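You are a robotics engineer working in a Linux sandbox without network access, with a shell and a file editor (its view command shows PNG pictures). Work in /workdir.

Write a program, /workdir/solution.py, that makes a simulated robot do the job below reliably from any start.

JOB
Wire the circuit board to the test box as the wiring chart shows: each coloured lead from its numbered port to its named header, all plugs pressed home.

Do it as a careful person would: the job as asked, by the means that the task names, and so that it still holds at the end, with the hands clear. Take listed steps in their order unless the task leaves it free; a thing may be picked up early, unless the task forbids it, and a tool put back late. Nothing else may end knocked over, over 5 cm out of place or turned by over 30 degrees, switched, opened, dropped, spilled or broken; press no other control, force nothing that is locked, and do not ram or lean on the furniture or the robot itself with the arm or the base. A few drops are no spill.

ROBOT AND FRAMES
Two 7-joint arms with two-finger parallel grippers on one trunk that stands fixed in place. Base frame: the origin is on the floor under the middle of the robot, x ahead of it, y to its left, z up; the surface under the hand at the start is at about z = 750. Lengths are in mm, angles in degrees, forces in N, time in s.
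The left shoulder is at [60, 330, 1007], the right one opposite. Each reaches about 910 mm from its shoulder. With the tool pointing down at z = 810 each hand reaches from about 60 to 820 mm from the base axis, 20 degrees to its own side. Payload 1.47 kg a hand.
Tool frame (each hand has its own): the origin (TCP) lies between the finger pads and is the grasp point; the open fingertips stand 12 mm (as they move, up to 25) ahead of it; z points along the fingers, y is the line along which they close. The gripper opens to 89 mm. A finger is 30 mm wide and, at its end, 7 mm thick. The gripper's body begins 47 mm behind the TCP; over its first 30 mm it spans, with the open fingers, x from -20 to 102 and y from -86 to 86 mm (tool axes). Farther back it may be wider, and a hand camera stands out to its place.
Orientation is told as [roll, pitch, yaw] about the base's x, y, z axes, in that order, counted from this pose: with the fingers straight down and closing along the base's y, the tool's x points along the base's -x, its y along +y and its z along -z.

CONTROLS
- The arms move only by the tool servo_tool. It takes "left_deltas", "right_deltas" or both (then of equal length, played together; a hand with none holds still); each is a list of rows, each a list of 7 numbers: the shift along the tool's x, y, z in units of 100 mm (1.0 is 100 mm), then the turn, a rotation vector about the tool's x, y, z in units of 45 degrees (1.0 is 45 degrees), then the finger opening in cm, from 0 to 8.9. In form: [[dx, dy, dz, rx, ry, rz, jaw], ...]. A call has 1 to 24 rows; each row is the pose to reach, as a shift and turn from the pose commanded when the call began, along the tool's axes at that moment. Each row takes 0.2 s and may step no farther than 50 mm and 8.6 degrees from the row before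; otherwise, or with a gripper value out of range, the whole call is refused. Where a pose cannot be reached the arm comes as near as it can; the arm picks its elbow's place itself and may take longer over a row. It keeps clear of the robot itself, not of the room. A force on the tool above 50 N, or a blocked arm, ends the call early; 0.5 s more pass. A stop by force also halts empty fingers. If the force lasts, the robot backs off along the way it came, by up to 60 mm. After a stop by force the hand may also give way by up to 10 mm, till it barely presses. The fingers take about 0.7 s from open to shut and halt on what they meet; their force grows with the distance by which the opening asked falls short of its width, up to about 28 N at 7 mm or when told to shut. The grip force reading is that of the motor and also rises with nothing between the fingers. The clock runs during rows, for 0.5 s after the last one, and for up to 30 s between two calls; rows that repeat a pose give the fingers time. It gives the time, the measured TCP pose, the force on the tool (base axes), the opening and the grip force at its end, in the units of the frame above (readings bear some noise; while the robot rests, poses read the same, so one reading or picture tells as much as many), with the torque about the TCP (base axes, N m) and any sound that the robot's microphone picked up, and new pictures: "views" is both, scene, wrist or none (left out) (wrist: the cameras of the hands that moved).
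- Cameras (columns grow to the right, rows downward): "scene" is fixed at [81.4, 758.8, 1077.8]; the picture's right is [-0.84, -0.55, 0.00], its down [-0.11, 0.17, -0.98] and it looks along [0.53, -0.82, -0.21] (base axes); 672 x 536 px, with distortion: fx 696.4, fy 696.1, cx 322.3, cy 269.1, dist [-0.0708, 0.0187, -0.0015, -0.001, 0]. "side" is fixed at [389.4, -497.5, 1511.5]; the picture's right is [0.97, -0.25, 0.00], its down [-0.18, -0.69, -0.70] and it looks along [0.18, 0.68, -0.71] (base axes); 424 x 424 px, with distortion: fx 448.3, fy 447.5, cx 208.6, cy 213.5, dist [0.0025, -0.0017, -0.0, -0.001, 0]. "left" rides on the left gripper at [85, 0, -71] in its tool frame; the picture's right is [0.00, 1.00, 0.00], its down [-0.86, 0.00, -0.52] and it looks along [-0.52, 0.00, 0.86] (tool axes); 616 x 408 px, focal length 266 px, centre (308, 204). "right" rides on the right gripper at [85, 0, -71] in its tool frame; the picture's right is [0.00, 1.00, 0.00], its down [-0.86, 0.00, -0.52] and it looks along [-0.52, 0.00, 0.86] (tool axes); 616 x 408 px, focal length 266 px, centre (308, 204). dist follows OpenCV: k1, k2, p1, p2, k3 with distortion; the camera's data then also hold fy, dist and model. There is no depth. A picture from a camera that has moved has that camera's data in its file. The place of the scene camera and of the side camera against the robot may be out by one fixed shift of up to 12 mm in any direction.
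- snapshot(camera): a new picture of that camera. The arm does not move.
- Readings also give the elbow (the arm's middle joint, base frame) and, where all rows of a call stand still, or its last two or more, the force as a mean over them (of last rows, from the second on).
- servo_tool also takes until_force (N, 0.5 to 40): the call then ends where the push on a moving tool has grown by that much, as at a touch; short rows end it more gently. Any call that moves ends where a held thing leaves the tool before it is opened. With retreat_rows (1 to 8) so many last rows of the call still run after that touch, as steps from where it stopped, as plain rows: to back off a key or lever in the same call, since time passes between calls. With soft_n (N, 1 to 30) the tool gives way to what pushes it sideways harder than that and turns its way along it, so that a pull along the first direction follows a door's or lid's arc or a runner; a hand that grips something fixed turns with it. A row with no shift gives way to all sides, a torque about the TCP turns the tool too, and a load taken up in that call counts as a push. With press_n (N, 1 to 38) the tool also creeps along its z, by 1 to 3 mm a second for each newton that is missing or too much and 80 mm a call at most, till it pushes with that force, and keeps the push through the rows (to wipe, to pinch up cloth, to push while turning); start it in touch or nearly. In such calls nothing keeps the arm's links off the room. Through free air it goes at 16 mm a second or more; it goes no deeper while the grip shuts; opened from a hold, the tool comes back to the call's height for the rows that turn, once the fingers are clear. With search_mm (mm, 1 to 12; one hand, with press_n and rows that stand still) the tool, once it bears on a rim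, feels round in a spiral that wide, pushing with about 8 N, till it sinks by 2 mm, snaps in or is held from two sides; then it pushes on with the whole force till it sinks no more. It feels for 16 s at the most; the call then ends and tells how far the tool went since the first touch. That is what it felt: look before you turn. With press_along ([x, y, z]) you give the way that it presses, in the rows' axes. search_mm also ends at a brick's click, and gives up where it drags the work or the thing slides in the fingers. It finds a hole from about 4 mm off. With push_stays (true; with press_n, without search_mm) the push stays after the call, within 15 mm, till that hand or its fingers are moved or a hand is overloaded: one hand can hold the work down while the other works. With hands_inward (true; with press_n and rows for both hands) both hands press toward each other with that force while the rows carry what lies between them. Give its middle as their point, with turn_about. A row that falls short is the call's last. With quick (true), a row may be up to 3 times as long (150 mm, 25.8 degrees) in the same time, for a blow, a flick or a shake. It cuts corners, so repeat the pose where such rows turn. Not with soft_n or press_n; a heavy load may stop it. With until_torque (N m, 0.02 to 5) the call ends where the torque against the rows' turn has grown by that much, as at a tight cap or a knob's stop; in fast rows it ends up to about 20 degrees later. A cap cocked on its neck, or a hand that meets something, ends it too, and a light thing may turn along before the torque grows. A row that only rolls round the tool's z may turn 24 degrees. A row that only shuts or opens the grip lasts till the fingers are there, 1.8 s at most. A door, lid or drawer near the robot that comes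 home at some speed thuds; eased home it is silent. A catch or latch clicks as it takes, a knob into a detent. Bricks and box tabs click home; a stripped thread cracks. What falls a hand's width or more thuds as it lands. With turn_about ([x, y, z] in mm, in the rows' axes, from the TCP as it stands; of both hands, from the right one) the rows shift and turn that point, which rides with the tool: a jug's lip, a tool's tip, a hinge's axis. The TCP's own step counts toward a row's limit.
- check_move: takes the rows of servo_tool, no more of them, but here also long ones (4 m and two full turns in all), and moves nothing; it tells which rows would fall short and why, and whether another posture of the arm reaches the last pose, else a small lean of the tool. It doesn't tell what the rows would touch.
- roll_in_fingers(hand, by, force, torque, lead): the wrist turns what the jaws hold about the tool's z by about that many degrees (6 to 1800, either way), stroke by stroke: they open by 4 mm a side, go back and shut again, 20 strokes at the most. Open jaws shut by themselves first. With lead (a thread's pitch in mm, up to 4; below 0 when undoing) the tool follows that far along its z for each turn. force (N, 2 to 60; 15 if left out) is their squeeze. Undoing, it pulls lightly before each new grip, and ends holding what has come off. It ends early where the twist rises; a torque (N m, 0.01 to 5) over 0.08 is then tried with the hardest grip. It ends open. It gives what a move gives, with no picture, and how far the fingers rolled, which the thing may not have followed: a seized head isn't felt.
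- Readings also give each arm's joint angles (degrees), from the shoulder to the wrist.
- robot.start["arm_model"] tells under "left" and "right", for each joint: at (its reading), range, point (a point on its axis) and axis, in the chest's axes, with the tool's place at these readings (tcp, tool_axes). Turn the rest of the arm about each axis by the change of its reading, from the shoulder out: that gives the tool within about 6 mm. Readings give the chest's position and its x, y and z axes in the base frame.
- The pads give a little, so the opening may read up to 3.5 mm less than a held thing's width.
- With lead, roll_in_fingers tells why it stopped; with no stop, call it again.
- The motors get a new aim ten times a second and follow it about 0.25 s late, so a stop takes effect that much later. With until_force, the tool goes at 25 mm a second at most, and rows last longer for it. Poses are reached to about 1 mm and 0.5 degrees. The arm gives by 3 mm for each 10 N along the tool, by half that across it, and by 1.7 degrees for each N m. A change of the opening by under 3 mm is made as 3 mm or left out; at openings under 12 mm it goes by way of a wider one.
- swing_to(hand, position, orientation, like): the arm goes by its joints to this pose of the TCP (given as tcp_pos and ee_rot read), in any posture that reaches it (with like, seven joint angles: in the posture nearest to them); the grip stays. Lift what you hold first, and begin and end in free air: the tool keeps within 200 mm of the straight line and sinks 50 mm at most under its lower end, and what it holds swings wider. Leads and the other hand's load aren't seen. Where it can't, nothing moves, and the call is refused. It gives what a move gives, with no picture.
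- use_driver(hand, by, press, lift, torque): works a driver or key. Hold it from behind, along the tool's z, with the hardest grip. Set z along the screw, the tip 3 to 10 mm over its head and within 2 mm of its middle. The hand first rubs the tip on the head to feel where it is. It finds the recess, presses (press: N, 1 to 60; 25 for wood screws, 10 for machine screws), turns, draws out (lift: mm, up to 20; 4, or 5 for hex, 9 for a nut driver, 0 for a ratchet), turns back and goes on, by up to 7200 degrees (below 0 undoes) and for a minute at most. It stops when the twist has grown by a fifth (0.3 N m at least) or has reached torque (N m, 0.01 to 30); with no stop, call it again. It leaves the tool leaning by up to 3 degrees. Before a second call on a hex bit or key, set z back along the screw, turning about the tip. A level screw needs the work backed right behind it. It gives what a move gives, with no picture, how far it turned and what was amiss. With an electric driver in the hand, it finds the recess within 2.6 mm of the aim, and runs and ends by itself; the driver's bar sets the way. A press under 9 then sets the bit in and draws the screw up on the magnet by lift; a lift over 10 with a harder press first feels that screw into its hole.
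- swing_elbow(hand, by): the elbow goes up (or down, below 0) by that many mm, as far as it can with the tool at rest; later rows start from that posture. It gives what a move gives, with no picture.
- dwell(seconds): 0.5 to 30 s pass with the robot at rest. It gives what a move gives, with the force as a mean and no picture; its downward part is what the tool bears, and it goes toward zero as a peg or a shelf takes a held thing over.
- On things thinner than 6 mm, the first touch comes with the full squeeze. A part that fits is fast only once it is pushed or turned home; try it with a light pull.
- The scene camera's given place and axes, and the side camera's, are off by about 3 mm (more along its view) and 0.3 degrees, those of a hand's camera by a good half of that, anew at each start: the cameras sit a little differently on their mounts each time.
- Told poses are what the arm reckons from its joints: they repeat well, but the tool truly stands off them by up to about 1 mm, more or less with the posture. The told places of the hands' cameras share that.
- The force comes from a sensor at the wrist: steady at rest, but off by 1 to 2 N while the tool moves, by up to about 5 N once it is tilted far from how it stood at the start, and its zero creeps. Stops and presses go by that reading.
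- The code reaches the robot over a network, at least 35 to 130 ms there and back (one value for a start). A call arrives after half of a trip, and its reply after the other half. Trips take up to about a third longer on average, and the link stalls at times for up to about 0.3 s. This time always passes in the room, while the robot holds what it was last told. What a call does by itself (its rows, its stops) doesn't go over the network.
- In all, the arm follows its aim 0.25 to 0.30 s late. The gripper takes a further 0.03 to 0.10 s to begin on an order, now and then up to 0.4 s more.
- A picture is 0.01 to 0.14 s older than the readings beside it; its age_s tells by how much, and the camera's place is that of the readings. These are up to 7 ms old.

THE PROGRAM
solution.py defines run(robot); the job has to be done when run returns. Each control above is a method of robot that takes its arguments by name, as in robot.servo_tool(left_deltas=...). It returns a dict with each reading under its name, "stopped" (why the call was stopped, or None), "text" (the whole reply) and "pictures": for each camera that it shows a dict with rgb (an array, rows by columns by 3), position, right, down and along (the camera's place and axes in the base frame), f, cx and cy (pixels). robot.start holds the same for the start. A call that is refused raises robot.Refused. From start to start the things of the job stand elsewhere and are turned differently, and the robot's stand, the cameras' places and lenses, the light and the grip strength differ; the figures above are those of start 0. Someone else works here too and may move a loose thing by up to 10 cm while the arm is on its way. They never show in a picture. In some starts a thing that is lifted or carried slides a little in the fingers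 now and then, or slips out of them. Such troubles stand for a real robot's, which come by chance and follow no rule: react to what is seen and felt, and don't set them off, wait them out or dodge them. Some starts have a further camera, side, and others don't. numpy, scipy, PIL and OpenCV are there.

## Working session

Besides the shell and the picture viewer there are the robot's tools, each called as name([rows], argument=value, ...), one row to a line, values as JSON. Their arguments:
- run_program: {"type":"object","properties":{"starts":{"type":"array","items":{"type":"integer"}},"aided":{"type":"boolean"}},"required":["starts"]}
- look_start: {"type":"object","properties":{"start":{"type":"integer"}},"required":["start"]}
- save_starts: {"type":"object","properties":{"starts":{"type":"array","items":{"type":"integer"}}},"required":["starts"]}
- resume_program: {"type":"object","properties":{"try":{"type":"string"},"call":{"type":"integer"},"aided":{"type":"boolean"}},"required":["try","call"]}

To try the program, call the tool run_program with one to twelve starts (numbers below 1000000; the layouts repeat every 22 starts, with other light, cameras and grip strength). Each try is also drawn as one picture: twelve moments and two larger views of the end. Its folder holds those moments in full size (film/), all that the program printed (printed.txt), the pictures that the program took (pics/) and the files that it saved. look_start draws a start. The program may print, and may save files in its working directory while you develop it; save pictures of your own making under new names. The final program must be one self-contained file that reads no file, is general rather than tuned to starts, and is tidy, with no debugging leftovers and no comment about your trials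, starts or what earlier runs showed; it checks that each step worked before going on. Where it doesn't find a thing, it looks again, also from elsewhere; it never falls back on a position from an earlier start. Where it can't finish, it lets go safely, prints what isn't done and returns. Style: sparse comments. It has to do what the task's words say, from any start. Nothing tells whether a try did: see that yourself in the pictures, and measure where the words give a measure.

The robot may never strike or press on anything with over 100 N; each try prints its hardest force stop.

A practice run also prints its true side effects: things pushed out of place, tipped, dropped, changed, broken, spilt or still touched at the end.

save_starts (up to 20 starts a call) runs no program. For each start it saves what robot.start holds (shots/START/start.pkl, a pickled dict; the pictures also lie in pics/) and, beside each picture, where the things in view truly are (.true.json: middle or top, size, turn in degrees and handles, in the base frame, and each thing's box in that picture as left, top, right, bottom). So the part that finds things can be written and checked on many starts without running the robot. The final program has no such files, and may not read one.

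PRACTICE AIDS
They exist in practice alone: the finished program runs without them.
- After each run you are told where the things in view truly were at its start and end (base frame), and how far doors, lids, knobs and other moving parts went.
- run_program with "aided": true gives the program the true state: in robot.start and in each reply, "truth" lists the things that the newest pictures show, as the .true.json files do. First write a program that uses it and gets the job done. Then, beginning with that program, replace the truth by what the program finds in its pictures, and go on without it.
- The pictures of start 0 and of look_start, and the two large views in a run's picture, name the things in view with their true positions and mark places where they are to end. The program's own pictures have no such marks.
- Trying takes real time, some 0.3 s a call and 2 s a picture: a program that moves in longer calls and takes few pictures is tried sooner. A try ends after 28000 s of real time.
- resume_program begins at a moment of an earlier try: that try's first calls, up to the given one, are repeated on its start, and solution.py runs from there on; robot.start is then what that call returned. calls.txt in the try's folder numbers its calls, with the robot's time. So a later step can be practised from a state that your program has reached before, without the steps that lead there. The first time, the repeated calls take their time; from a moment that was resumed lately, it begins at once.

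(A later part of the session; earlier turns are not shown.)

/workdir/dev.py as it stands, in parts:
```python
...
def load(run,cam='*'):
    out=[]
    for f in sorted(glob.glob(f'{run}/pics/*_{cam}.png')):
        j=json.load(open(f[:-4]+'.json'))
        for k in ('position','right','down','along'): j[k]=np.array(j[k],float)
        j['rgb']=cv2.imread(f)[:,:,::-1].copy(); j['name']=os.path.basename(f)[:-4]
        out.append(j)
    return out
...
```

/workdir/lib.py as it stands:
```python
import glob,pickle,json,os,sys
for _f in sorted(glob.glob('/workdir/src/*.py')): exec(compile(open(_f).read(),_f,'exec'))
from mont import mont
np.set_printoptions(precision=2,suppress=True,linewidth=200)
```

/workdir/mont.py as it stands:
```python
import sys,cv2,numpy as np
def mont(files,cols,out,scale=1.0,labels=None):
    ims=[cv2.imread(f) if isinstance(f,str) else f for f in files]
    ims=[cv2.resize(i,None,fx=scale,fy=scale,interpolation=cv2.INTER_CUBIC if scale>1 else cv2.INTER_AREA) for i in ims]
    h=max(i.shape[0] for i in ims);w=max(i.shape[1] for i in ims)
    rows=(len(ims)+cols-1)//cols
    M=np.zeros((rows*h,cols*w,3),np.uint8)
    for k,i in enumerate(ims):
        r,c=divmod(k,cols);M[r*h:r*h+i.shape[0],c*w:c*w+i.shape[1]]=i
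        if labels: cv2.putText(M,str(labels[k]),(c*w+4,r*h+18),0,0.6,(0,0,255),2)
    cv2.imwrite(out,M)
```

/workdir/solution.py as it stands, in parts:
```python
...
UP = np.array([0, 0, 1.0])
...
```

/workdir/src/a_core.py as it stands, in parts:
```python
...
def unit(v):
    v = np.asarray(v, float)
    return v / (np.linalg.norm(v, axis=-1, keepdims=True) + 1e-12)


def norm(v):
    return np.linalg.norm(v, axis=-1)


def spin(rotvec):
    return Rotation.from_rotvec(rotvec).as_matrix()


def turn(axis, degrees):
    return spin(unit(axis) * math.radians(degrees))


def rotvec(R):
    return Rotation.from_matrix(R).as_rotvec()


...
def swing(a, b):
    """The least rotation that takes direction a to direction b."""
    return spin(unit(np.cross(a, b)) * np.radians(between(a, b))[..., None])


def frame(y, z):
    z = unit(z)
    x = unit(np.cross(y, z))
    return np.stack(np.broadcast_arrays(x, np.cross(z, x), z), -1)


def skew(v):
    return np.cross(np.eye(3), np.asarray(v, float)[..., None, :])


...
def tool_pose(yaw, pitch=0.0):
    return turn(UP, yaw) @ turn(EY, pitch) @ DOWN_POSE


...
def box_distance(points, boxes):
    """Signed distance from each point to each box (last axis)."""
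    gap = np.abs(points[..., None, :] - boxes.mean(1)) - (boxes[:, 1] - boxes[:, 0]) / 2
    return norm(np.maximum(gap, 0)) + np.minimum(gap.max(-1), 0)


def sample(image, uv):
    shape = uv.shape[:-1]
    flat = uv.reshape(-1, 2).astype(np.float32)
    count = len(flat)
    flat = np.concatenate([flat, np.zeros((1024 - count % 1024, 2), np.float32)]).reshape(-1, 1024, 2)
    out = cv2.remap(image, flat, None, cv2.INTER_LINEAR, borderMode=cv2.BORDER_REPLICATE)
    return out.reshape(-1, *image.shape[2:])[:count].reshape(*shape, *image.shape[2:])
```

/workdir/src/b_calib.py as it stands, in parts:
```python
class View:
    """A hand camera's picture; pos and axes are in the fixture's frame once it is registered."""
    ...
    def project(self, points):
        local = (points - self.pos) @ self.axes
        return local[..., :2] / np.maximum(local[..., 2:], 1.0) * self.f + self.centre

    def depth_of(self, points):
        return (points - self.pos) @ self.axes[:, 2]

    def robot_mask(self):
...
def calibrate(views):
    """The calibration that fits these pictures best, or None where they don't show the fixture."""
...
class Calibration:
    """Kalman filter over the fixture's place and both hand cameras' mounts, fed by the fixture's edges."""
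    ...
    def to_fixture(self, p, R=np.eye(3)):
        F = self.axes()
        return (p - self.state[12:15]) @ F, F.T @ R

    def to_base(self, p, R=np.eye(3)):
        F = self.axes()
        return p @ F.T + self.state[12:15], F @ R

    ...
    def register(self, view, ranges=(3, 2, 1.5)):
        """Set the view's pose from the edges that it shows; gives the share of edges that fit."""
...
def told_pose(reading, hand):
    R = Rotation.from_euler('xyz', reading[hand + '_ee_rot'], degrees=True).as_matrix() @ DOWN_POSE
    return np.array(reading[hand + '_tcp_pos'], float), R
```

```bash
cd /workdir; 
cat > src/c_rig.py <<'EOF'
class Arm:
    """Batched kinematics of one arm in the base frame."""

    def __init__(self, model, chest):
        self.at = np.radians(model['at'])
        self.low, self.high = np.radians(model['range']).T
        self.points = np.array(model['point']) + chest
        self.joints = unit(model['axis'])
        self.tcp = np.array(model['tcp']) + chest
        self.tool = spin(rotvec(np.array(model['tool_axes']).T))
        self.cross = skew(self.joints)

    def forward(self, q):
        R, shift = np.tile(np.eye(3), (len(q), 1, 1)), np.zeros((len(q), 3))
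        points, axes = np.empty((2, len(q), 7, 3))
        for j, K in enumerate(self.cross):
            points[:, j], axes[:, j] = R @ self.points[j] + shift, R @ self.joints[j]
            d = (q[:, j] - self.at[j])[:, None, None]
            R = R @ (np.eye(3) + np.sin(d) * K + (1 - np.cos(d)) * (K @ K))
            shift = points[:, j] - R @ self.points[j]
        return R @ self.tcp + shift, R @ self.tool, points, axes

    def solve(self, q, p, R, rounds=14):
        """Joint angles near q for these poses, the last joint left unbounded, and how far they miss (mm)."""
        p, R = np.reshape(p, (-1, 3)), np.reshape(R, (-1, 3, 3))
        q = np.broadcast_to(q, (len(p), 7)).copy()
        for _ in range(rounds):
            tcp, tool, points, axes = self.forward(q)
            error = np.concatenate([(p - tcp) / 300, rotvec(R @ tool.transpose(0, 2, 1))], 1)
            J = np.concatenate([np.cross(axes, tcp[:, None] - points) / 300, axes], 2)
            step = (J @ np.linalg.solve(J.transpose(0, 2, 1) @ J + 2e-3 * np.eye(6), error[..., None]))[..., 0]
            q += step / np.maximum(1, np.abs(step).max(1, keepdims=True) / 0.5)
            q[:, :6] = np.clip(q[:, :6], self.low[:6], self.high[:6])
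        return q, norm(error) * 300


def wrap(angle):
    return (angle + np.pi) % (2 * np.pi) - np.pi


class Rig:
    """The robot, spoken to in the fixture's frame."""

    def __init__(self, robot):
        self.robot = robot
        self.reading = robot.start
        chest = np.array(robot.start['chest position'])
        self.arms = {hand: Arm(robot.start['arm_model'][hand], chest) for hand in HANDS}
        self.jaw = {hand: self.opening(hand) for hand in HANDS}
        self.calibration = Calibration()

    def pose(self, hand):
        return self.calibration.to_fixture(*told_pose(self.reading, hand))

    def opening(self, hand):
        return self.reading[hand + '_gripper_width']

    def force(self, hand):
        return np.array(self.reading[hand + '_ft_force']) @ self.calibration.axes()

    def angles(self, hand):
        return np.radians(self.reading[hand + '_joint angles'])

    def reach_cost(self, hand, p, R):
        """Zero for comfortable poses, infinite for those out of reach."""
        arm = self.arms[hand]
        p, R = self.calibration.to_base(np.reshape(p, (-1, 3)), np.reshape(R, (-1, 3, 3)))
        seed = np.tile(arm.at, (len(p), 1))
        twist = (swing(R[:, :, 2], arm.tool[:, 2]) @ R)[:, :, 0] @ arm.tool
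        seed[:, 6] += np.arctan2(twist[:, 1], twist[:, 0]) * np.sign(arm.joints[6] @ arm.tool[:, 2])
        q, miss = arm.solve(seed, p, R)
        q[:, 6] = wrap(q[:, 6])
        room = np.degrees(np.minimum(q - arm.low, arm.high - q))
        stretch = norm(arm.forward(q)[2][:, 5] - arm.points[0])
        cost = np.maximum(0, 1 - room.min(1) / 35) * 4 + np.maximum(0, stretch - 680) / 10
        return np.where((miss < 1) & (room.min(1) > 12) & (stretch < 718), cost, np.inf)

    def route(self, hand, stops, step=45.0, degrees=8.0):
        """Rows through the stops, rolling the way that the last joint allows."""
        p0, R0 = self.pose(hand)
        arm, q, path = self.arms[hand], self.angles(hand), []
        for p1, R1 in stops:
            lean = rotvec(swing(R0[:, 2], R1[:, 2]))
            short = rotvec((spin(lean) @ R0).T @ R1)[2]
            for roll in (short, short - math.copysign(2 * np.pi, short)):
                count = math.ceil(max(norm(p1 - p0) / step, np.degrees(np.hypot(norm(lean), roll)) / degrees, 1))
                leg = [(p0 + (p1 - p0) * t, spin(lean * t) @ R0 @ spin(UP * roll * t))
                       for t in np.linspace(0, 1, count + 1)[1:]]
                end = q
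                for pose in leg[::-4][::-1]:
                    end = arm.solve(end, *self.calibration.to_base(*pose), rounds=4)[0][0]
                if abs(end[6]) < np.pi + 0.1:
                    break
            path += leg
            p0, R0, q = p1, R1, end
        return path

    def rows(self, hand, path):
        p0, R0 = self.pose(hand)
        return [[*map(float, np.r_[(p - p0) @ R0 / 100, np.degrees(rotvec(R0.T @ R)) / 45]),
                 float(min(self.jaw[hand], 89) / 10)] for p, R in path]

    def play(self, paths, hold=0, look=False, **options):
        """Run the hands' paths together; gives why the arms stopped early, or None."""
        count = max(map(len, paths.values())) + hold
        paths = {hand: path + path[-1:] * (count - len(path)) for hand, path in paths.items()}
        for first in range(0, count, 24):
            deltas = {hand + '_deltas': self.rows(hand, path[first:first + 24]) for hand, path in paths.items()}
            if look and first + 24 >= count:
                options['views'] = 'wrist'
            self.reading = self.robot.servo_tool(**deltas, **options)
            if self.reading['stopped']:
                return self.reading['stopped']
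            if first + 24 < count and any(norm(self.pose(hand)[0] - path[first + 23][0]) > 4
                                          for hand, path in paths.items()):
                return 'fell short'
        return None

    def move(self, hand, *stops, jaw=None, step=45.0, degrees=8.0, **options):
        if jaw is not None:
            self.jaw[hand] = jaw
        return self.play({hand: self.route(hand, stops or [self.pose(hand)], step, degrees)}, **options)

    def view(self, hand):
        if hand not in self.reading['pictures']:
            return View(self.robot.snapshot(camera=hand)['pictures'][hand], hand, self.reading)
        return View(self.reading['pictures'][hand], hand, self.reading)


def camera_at(position, R):
    return np.array(position, float) - R @ CAM_POS, R
EOF
cat > t2.py <<'EOF'
from lib import *
s=pickle.load(open('shots/0/start.pkl','rb'))
def fake(h,pos,R):
    v=View(s['pictures'][h],h,s);v.pos=np.array(pos,float);v.axes=R@CAM_AXES;p,_=camera_at(pos,R);v.grippers={h:(p,R,0)};return v
def cover(SET):
    X=np.stack(np.broadcast_arrays(np.arange(240,-170,-4.)[:,None],np.arange(340,-340,-4.),8.),-1)
    N=np.zeros(X.shape[:2]);H=np.zeros((*X.shape[:2],3,3))
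    for h in HANDS:
        sg=SIDE[h]
        for x,y,z,yaw,pitch,roll in SET:
            R=turn(EX,-sg*roll)@tool_pose(180+sg*yaw,pitch)
            v=fake(h,(x,sg*y,z),R);uv=v.project(X);free=np.pad(1-v.robot_mask()[1:-1,1:-1],1).astype(np.float32)
            ok=sample(free,uv)>.5
            for t in np.linspace(.01,.2,20): ok&=box_distance(X+(v.pos-X)*t,PART_BOXES[2:3])[...,0]>0
            N+=ok;d=unit(v.pos-X);H+=ok[...,None,None]*(np.eye(3)-d[...,None]*d[...,None,:])*((266/v.depth_of(X))**2)[...,None,None]
    e=np.linalg.eigvalsh(H)[...,0]
    return N,e
ims=[]
for SET in ([(-70,150,300,0,31,12),(50,250,290,35,22,5),(200,130,300,0,3,12)],
  [(-60,140,310,0,38,8),(60,240,300,0,22,22),(205,130,310,0,3,8)],
  [(-50,130,310,-50,40,15),(60,240,300,0,20,20),(205,130,310,20,3,3)]):
    N,e=cover(SET)
    ims+=[cv2.applyColorMap((N*42).astype(np.uint8),cv2.COLORMAP_JET),cv2.applyColorMap(np.clip(e*200,0,255).astype(np.uint8),cv2.COLORMAP_JET)]
mont(ims,2,'v/a.png',2.2)
class Fake: start=s
r=Rig(Fake);r.calibration.state[12:]=563,70,750,0
t=time.time()
for h in HANDS:
  for pitch in (0,10,20,30): print(h,pitch,r.reach_cost(h,[p.mouth+UP*45 for p in PORTS],[tool_pose(180,pitch)]*6))
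print(time.time()-t)
EOF
python t2.py
```

```text
left 0 [ 0.  0.  0. inf inf inf]
left 10 [ 0.  0.  0.  0.  0. inf]
left 20 [0. 0. 0. 0. 0. 0.]
left 30 [0. 0. 0. 0. 0. 0.]
right 0 [inf inf inf inf inf inf]
right 10 [inf inf inf inf  0.  0.]
right 20 [ inf  inf 0.47 0.   0.   0.  ]
right 30 [inf  0.  0.  0.  0.  0.]
0.08044886589050293
```

View /workdir/v/a.png

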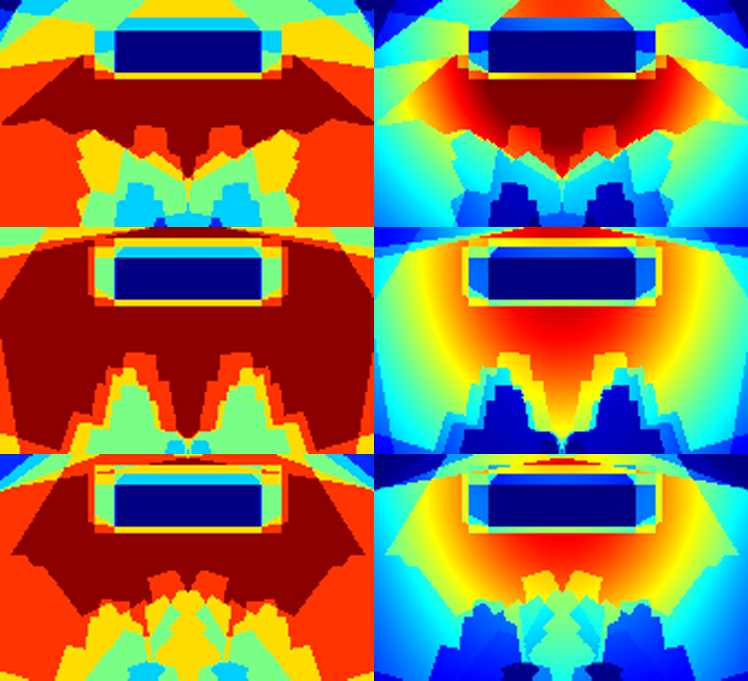

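```bash
cd /workdir; df -h . | tail -1; sed -i 's/np.maximum(0, stretch - 680) \/ 10/np.maximum(0, stretch - 600) \/ 10/; s/(stretch < 718)/(stretch < 640)/' src/c_rig.py
cat > build.py <<'EOF'
import glob,sys,re
def source(extra=(),final=False):
    s='\n\n'.join(open(f).read().rstrip('\n')+'\n' for f in sorted(glob.glob('/workdir/src/*.py'))+list(extra))
    if final: return ''.join(l for l in s.splitlines(True) if not l.rstrip().endswith('# dev'))
    return s+'\n\n'+open('/workdir/spy.py').read()
if __name__=='__main__':
    a=sys.argv[1:]
    open('/workdir/solution.py','w').write(source([x for x in a if x!='final'],'final' in a))
EOF
cat > spy.py <<'EOF'
import pickle, traceback
np.set_printoptions(precision=1, suppress=True, linewidth=220)
_run = run
SPY = {'n': 0, 't': 0}
def log(*a):
    a = [round(float(x), 2) if isinstance(x, (float, np.floating)) else x for x in a]
    print(f"[{SPY['n']} t={SPY['t']:.0f} r={time.time() - SPY['t0']:.0f} c={time.process_time():.0f}]", *a, file=SPY['log'], flush=True)
def keep(tag, obj):
    def strip(o):
        if isinstance(o, View):
            return {k: v for k, v in o.__dict__.items() if k in ('hand', 'f', 'centre', 'pos', 'axes', 'grippers', 'limbs', 'file', 'told_pos', 'told_axes', 'reading')}
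        if isinstance(o, Socket): return o.name
        if isinstance(o, (list, tuple)): return [strip(x) for x in o]
        if isinstance(o, dict): return {strip(k): strip(v) for k, v in o.items()}
        if hasattr(o, '__dataclass_fields__'): return {k: strip(v) for k, v in o.__dict__.items()}
        return o
    with open('keep.pkl', 'ab') as f: pickle.dump((tag, SPY['n'], strip(obj)), f)
_vinit = View.__init__
def _vi(self, picture, hand, reading):
    _vinit(self, picture, hand, reading); self.file = picture.get('file', '000_' + hand)
View.__init__ = _vi
class Spy:
    def __init__(self, robot):
        self._r = robot; self.start = robot.start; self.Refused = robot.Refused
    def __getattr__(self, name):
        f = getattr(self._r, name)
        def call(**kw):
            SPY['n'] += 1
            r = f(**kw)
            SPY['t'] = r.get('t', SPY['t'])
            for c, p in (r.get('pictures') or {}).items(): p['file'] = f"{SPY['n']:03d}_{c}"
            with open('calls.pkl', 'ab') as o:
                pickle.dump((SPY['n'], name, kw, {**r, 'pictures': {c: {k: v for k, v in p.items() if k != 'rgb'} for c, p in (r.get('pictures') or {}).items()}}), o)
            return r
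        return call
def run(robot):
    SPY['log'] = open('log.txt', 'w'); SPY['t0'] = time.time()
    with open('calls.pkl', 'wb') as o: pickle.dump((0, 'start', {}, {**robot.start, 'pictures': {c: {k: v for k, v in p.items() if k != 'rgb'} for c, p in robot.start['pictures'].items()}}), o)
    try:
        _run(Spy(robot))
    except Exception:
        log(traceback.format_exc()); print(traceback.format_exc()[-300:])
    import resource
    log('end', resource.getrusage(resource.RUSAGE_SELF).ru_maxrss // 1024, 'MB')
EOF
cat > x1.py <<'EOF'
SURVEY = ((-170, 130, 270, 42, 10), (-20, 250, 300, 25, 22), (70, 125, 300, 18, 10), (210, 140, 300, 3, 8))
def park(rig,hand):
    return rig.calibration.to_fixture(np.array([330,SIDE[hand]*440,1080.]),tool_pose(180))
def survey(rig):
    views=[];left=[]
    def shoot(goals):
        why=rig.play({h:rig.route(h,[g]) for h,g in goals.items()},hold=1,look=True)
        for h,g in goals.items():
            v=rig.view(h);s=rig.calibration.register(v);views.append(v)
            log(h,why,s,rig.pose(h)[0]-g[0],np.degrees(rig.angles(h)))
    for x,y,z,pitch,roll in SURVEY:
        goals={h:camera_at((x,SIDE[h]*y,z),turn(EX,-SIDE[h]*roll)@tool_pose(180,pitch)) for h in HANDS}
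        ok={h:g for h,g in goals.items() if np.isfinite(rig.reach_cost(h,*g)[0])}
        left+=[(OTHER[h],g) for h,g in goals.items() if h not in ok]
        if ok: shoot(ok)
    for h,g in left[::-1]:
        if np.isfinite(rig.reach_cost(h,*g)[0]):
            if norm(rig.pose(OTHER[h])[0]-park(rig,OTHER[h])[0])>20: rig.move(OTHER[h],park(rig,OTHER[h]))
            shoot({h:g})
    return views
def run(robot):
    rig=Rig(robot)
    views=[rig.view(h) for h in HANDS]
    rig.jaw={h:0 for h in HANDS}
    mid=np.mean([rig.pose(h)[0][1] for h in HANDS])
    rig.play({h:rig.route(h,[(np.array([420,mid+SIDE[h]*190,1060]),tool_pose(180,38))]) for h in HANDS},hold=1,look=True)
    views+=[rig.view(h) for h in HANDS]
    rig.calibration=calibrate(views[::-1])
    log(rig.calibration.state)
    V=survey(rig)
    c=rig.calibration
    log(c.state[:3],c.state[3:6]*57.3,c.state[6:9],c.state[9:12]*57.3,c.state[12:]*[1,1,1,57.3],np.sqrt(np.diag(c.cov)))
    keep('survey',dict(views=V,first=views,state=c.state))
EOF
python build.py x1.py; python -c "import solution"
```

```text
/dev/vda        252G  1.7G   80G   3% /
```

run_program(starts=[7,12])

```text
start 7: the program ran to its end; ended at 29 s after 10 calls; force stops 0; side effects: none; picture: runs/007_start7/film.png
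truly, at the start (base frame, mm): red lead middle [433.0, 404.0, 795.0]; red plug middle [423.0, 389.0, 784.0], turned 12.0 degrees; red plug middle [526.0, 375.0, 784.0], turned 106.0 degrees; blue lead middle [359.0, 476.0, 773.0]; blue plug middle [313.0, 404.0, 761.0], turned 98.0 degrees; blue plug middle [423.0, 541.0, 764.0], turned 176.0 degrees; white lead middle [378.0, 468.0, 772.0]; white plug middle [232.0, 463.0, 756.0], turned -76.0 degrees; white plug middle [571.0, 420.0, 767.0], turned -44.0 degrees; yellow lead middle [449.0, 352.0, 782.0]; yellow plug middle [404.0, 333.0, 765.0], turned 103.0 degrees; yellow plug middle [483.0, 441.0, 784.0], turned 162.0 degrees; green lead middle [537.0, 428.0, 791.0]; green plug middle [397.0, 504.0, 765.0], turned -31.0 degrees; green plug middle [676.0, 479.0, 766.0], turned -151.0 degrees; orange lead middle [357.0, 353.0, 776.0]
truly, at the end (base frame, mm): red lead middle [433.0, 404.0, 795.0]; red plug middle [423.0, 389.0, 784.0], turned 12.0 degrees; red plug middle [526.0, 375.0, 784.0], turned 106.0 degrees; blue lead middle [359.0, 476.0, 773.0]; blue plug middle [313.0, 404.0, 761.0], turned 98.0 degrees; blue plug middle [423.0, 541.0, 764.0], turned 176.0 degrees; white lead middle [378.0, 468.0, 772.0]; white plug middle [232.0, 463.0, 756.0], turned -76.0 degrees; white plug middle [571.0, 420.0, 767.0], turned -44.0 degrees; yellow lead middle [449.0, 352.0, 782.0]; yellow plug middle [404.0, 333.0, 765.0], turned 103.0 degrees; yellow plug middle [483.0, 441.0, 784.0], turned 162.0 degrees; green lead middle [537.0, 428.0, 791.0]; green plug middle [397.0, 504.0, 765.0], turned -31.0 degrees; green plug middle [676.0, 479.0, 766.0], turned -151.0 degrees; orange lead middle [357.0, 353.0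, 776.0]

start 12: the program ran to its end; ended at 15 s after 6 calls; force stops 0; side effects: none; picture: runs/007_start12/film.png
truly, at the start (base frame, mm): red lead middle [538.0, 94.0, 777.0]; red plug middle [655.0, 1.0, 765.0], turned -26.0 degrees; red plug middle [442.0, 204.0, 756.0], turned 30.0 degrees; blue lead middle [637.0, 127.0, 784.0]; blue plug middle [452.0, 147.0, 757.0], turned 38.0 degrees; white lead middle [573.0, 193.0, 763.0]; white plug middle [520.0, 126.0, 764.0], turned -88.0 degrees; white plug middle [647.0, 157.0, 764.0], turned -80.0 degrees; yellow lead middle [549.0, -112.0, 776.0]; yellow plug middle [463.0, -26.0, 764.0], turned 60.0 degrees; yellow plug middle [630.0, -62.0, 784.0], turned 140.0 degrees; green lead middle [527.0, -160.0, 763.0]; green plug middle [606.0, -119.0, 764.0], turned -173.0 degrees; green plug middle [461.0, -91.0, 763.0], turned -69.0 degrees; orange lead middle [652.0, -36.0, 769.0]; orange plug middle [735.0, -196.0, 758.0], turned -169.0 degrees
truly, at the end (base frame, mm): red lead middle [538.0, 94.0, 777.0]; red plug middle [655.0, 1.0, 765.0], turned -26.0 degrees; red plug middle [442.0, 204.0, 756.0], turned 30.0 degrees; blue lead middle [637.0, 127.0, 784.0]; blue plug middle [452.0, 147.0, 757.0], turned 38.0 degrees; blue plug middle [767.0, 24.0, 764.0], turned 167.0 degrees; white lead middle [573.0, 193.0, 763.0]; white plug middle [520.0, 126.0, 764.0], turned -88.0 degrees; white plug middle [647.0, 157.0, 764.0], turned -80.0 degrees; yellow lead middle [549.0, -112.0, 776.0]; yellow plug middle [463.0, -26.0, 764.0], turned 60.0 degrees; yellow plug middle [630.0, -62.0, 784.0], turned 140.0 degrees; green lead middle [527.0, -160.0, 763.0]; green plug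 middle [606.0, -119.0, 764.0], turned -173.0 degrees; green plug middle [461.0, -91.0, 763.0], turned -69.0 degrees; orange lead middle [652.0, -36.0, 769.0]
```

```bash
cd /workdir; cat runs/007_start7/log.txt runs/007_start12/log.txt; ls runs/007_start12/pics/*.png runs/007_start12; cat runs/007_start12/calls.txt | cut -c1-150; python -c "
from mont import mont
import glob
f=sorted(glob.glob('runs/007_start12/pics/00[2-6]_*.png'))
mont([x for x in f if 'left' in x or 'right' in x][:8],2,'v/a.png',1.0)
"
```

```text
[1 t=6 r=8 c=3] [  0.   -0.6   2.1  -0.    0.    0.   -0.1   0.   -0.4   0.    0.    0.  454.8 412.3 750.    0.8]
[2 t=10 r=12 c=3] right None 0.91 [ 0.4 -0.5 -1. ] [ 41.3  19.9   9.7 118.5 -59.4  -1.3  68. ]
[3 t=12 r=16 c=3] right None 0.85 [-0.  -0.3  0.4] [  8.5  49.7  52.7  76.  -22.2  43.2  12.7]
[4 t=14 r=18 c=3] left None 0.54 [-0.3  1.1 -0.2] [-21.7 -34.5  -7.3 156.3  -0.2  37.9  18.3]
[5 t=15 r=21 c=3] left None 0.53 [-0.  -1.4  0.3] [-19.2  -2.3 -17.4 119.3   7.8  58.9   4.5]
[7 t=21 r=28 c=3] left None 0.53 [-0.1 -0.3  1.1] [-1.2 24.5 -4.9 82.8 -6.1 75.7 40.9]
[8 t=23 r=30 c=3] left None 0.6 [ 0.2  0.3 -0.5] [  9.   -0.2  -2.4 121.4 -24.3  57.2  62.8]
[10 t=29 r=38 c=3] right None 0.93 [-12.  -18.5   5.7] [-77.3 -33.4 151.6  96.6 -33.2  27.7  61.2]
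[10 t=29 r=38 c=3] [0.4 0.1 2.6] [0.1 0.1 0. ] [ 0.  -0.7  0.2] [-0.   0.   0.1] [454.9 412.4 749.9  44.9] [0.5 0.5 0.4 0.  0.  0.  0.5 0.5 0.4 0.  0.  0.  0.3 0.3 0.3 0. ]
[10 t=29 r=38 c=3] end 113 MB
[2 t=6 r=9 c=2] [ -2.    0.8  -2.9  -0.   -0.    0.   -0.7  -0.1  -2.8   0.   -0.    0.  562.1  19.4 749.9  -0. ]
[3 t=10 r=13 c=2] left None 0.72 [-0.2 -0.6  0.6] [  4.6 -36.6  32.5 173.3 -24.9  -1.   67.3]
[3 t=10 r=13 c=3] right None 0.74 [-0.1  1.6  0.3] [  0.2 -32.9  41.3 166.7 -34.2   1.7  81.7]
[4 t=12 r=15 c=3] left None 0.7 [-0.2  0.4 -0.7] [ 55.  -27.6 -47.9 150.3  -6.4  20.6  15.4]
[4 t=12 r=15 c=3] right None 0.6 [-0.1 -1.3 -0.6] [ 58.6 -24.9 -45.9 149.8  -8.4  18.4  23.6]
[5 t=13 r=18 c=3] left None 0.71 [ 0.3 -1.2 -0.5] [ 71.2   5.8 -51.1 121.3  11.8  35.2  14. ]
[5 t=13 r=18 c=3] right None 0.6 [0.1 1.4 0.4] [ 70.9   8.9 -47.2 118.3  12.7  35.5  17.8]
[6 t=15 r=21 c=3] left None 0.61 [-0.5  0.2  0.1] [ 38.5  40.2 -40.4  68.   33.3  77.1  -1. ]
[6 t=15 r=21 c=3] right None 0.57 [-0.6 -1.2  0.2] [ 38.7  41.7 -37.1  64.4  31.8  77.4   4.2]
[6 t=15 r=21 c=3] [-2.2  1.7 -2.3] [ 0.1 -0.   0.1] [-0.1 -0.2 -2.6] [ 0.2 -0.2  0.2] [562.3  19.7 749.9  -0.1] [0.4 0.5 0.4 0.  0.  0.  0.4 0.5 0.4 0.  0.  0.  0.3 0.3 0.3 0. ]
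[6 t=15 r=21 c=3] end 113 MB
runs/007_start12/pics/000_left.png
runs/007_start12/pics/000_right.png
runs/007_start12/pics/000_scene.png
runs/007_start12/pics/000_side.png
runs/007_start12/pics/003_left.png
runs/007_start12/pics/003_right.png
runs/007_start12/pics/004_left.png
runs/007_start12/pics/004_right.png
runs/007_start12/pics/005_left.png
runs/007_start12/pics/005_right.png
runs/007_start12/pics/007_left.png
runs/007_start12/pics/007_right.png
runs/007_start12/pics/008_left.png
runs/007_start12/pics/008_right.png

runs/007_start12:
calls.pkl
calls.txt
film
film.png
keep.pkl
log.txt
pics
printed.txt
solution.py
1 5.5 s servo_tool
2 6.3 s servo_tool
3 10.1 s servo_tool
4 11.9 s servo_tool
5 13.4 s servo_tool
6 15.1 s servo_tool
```

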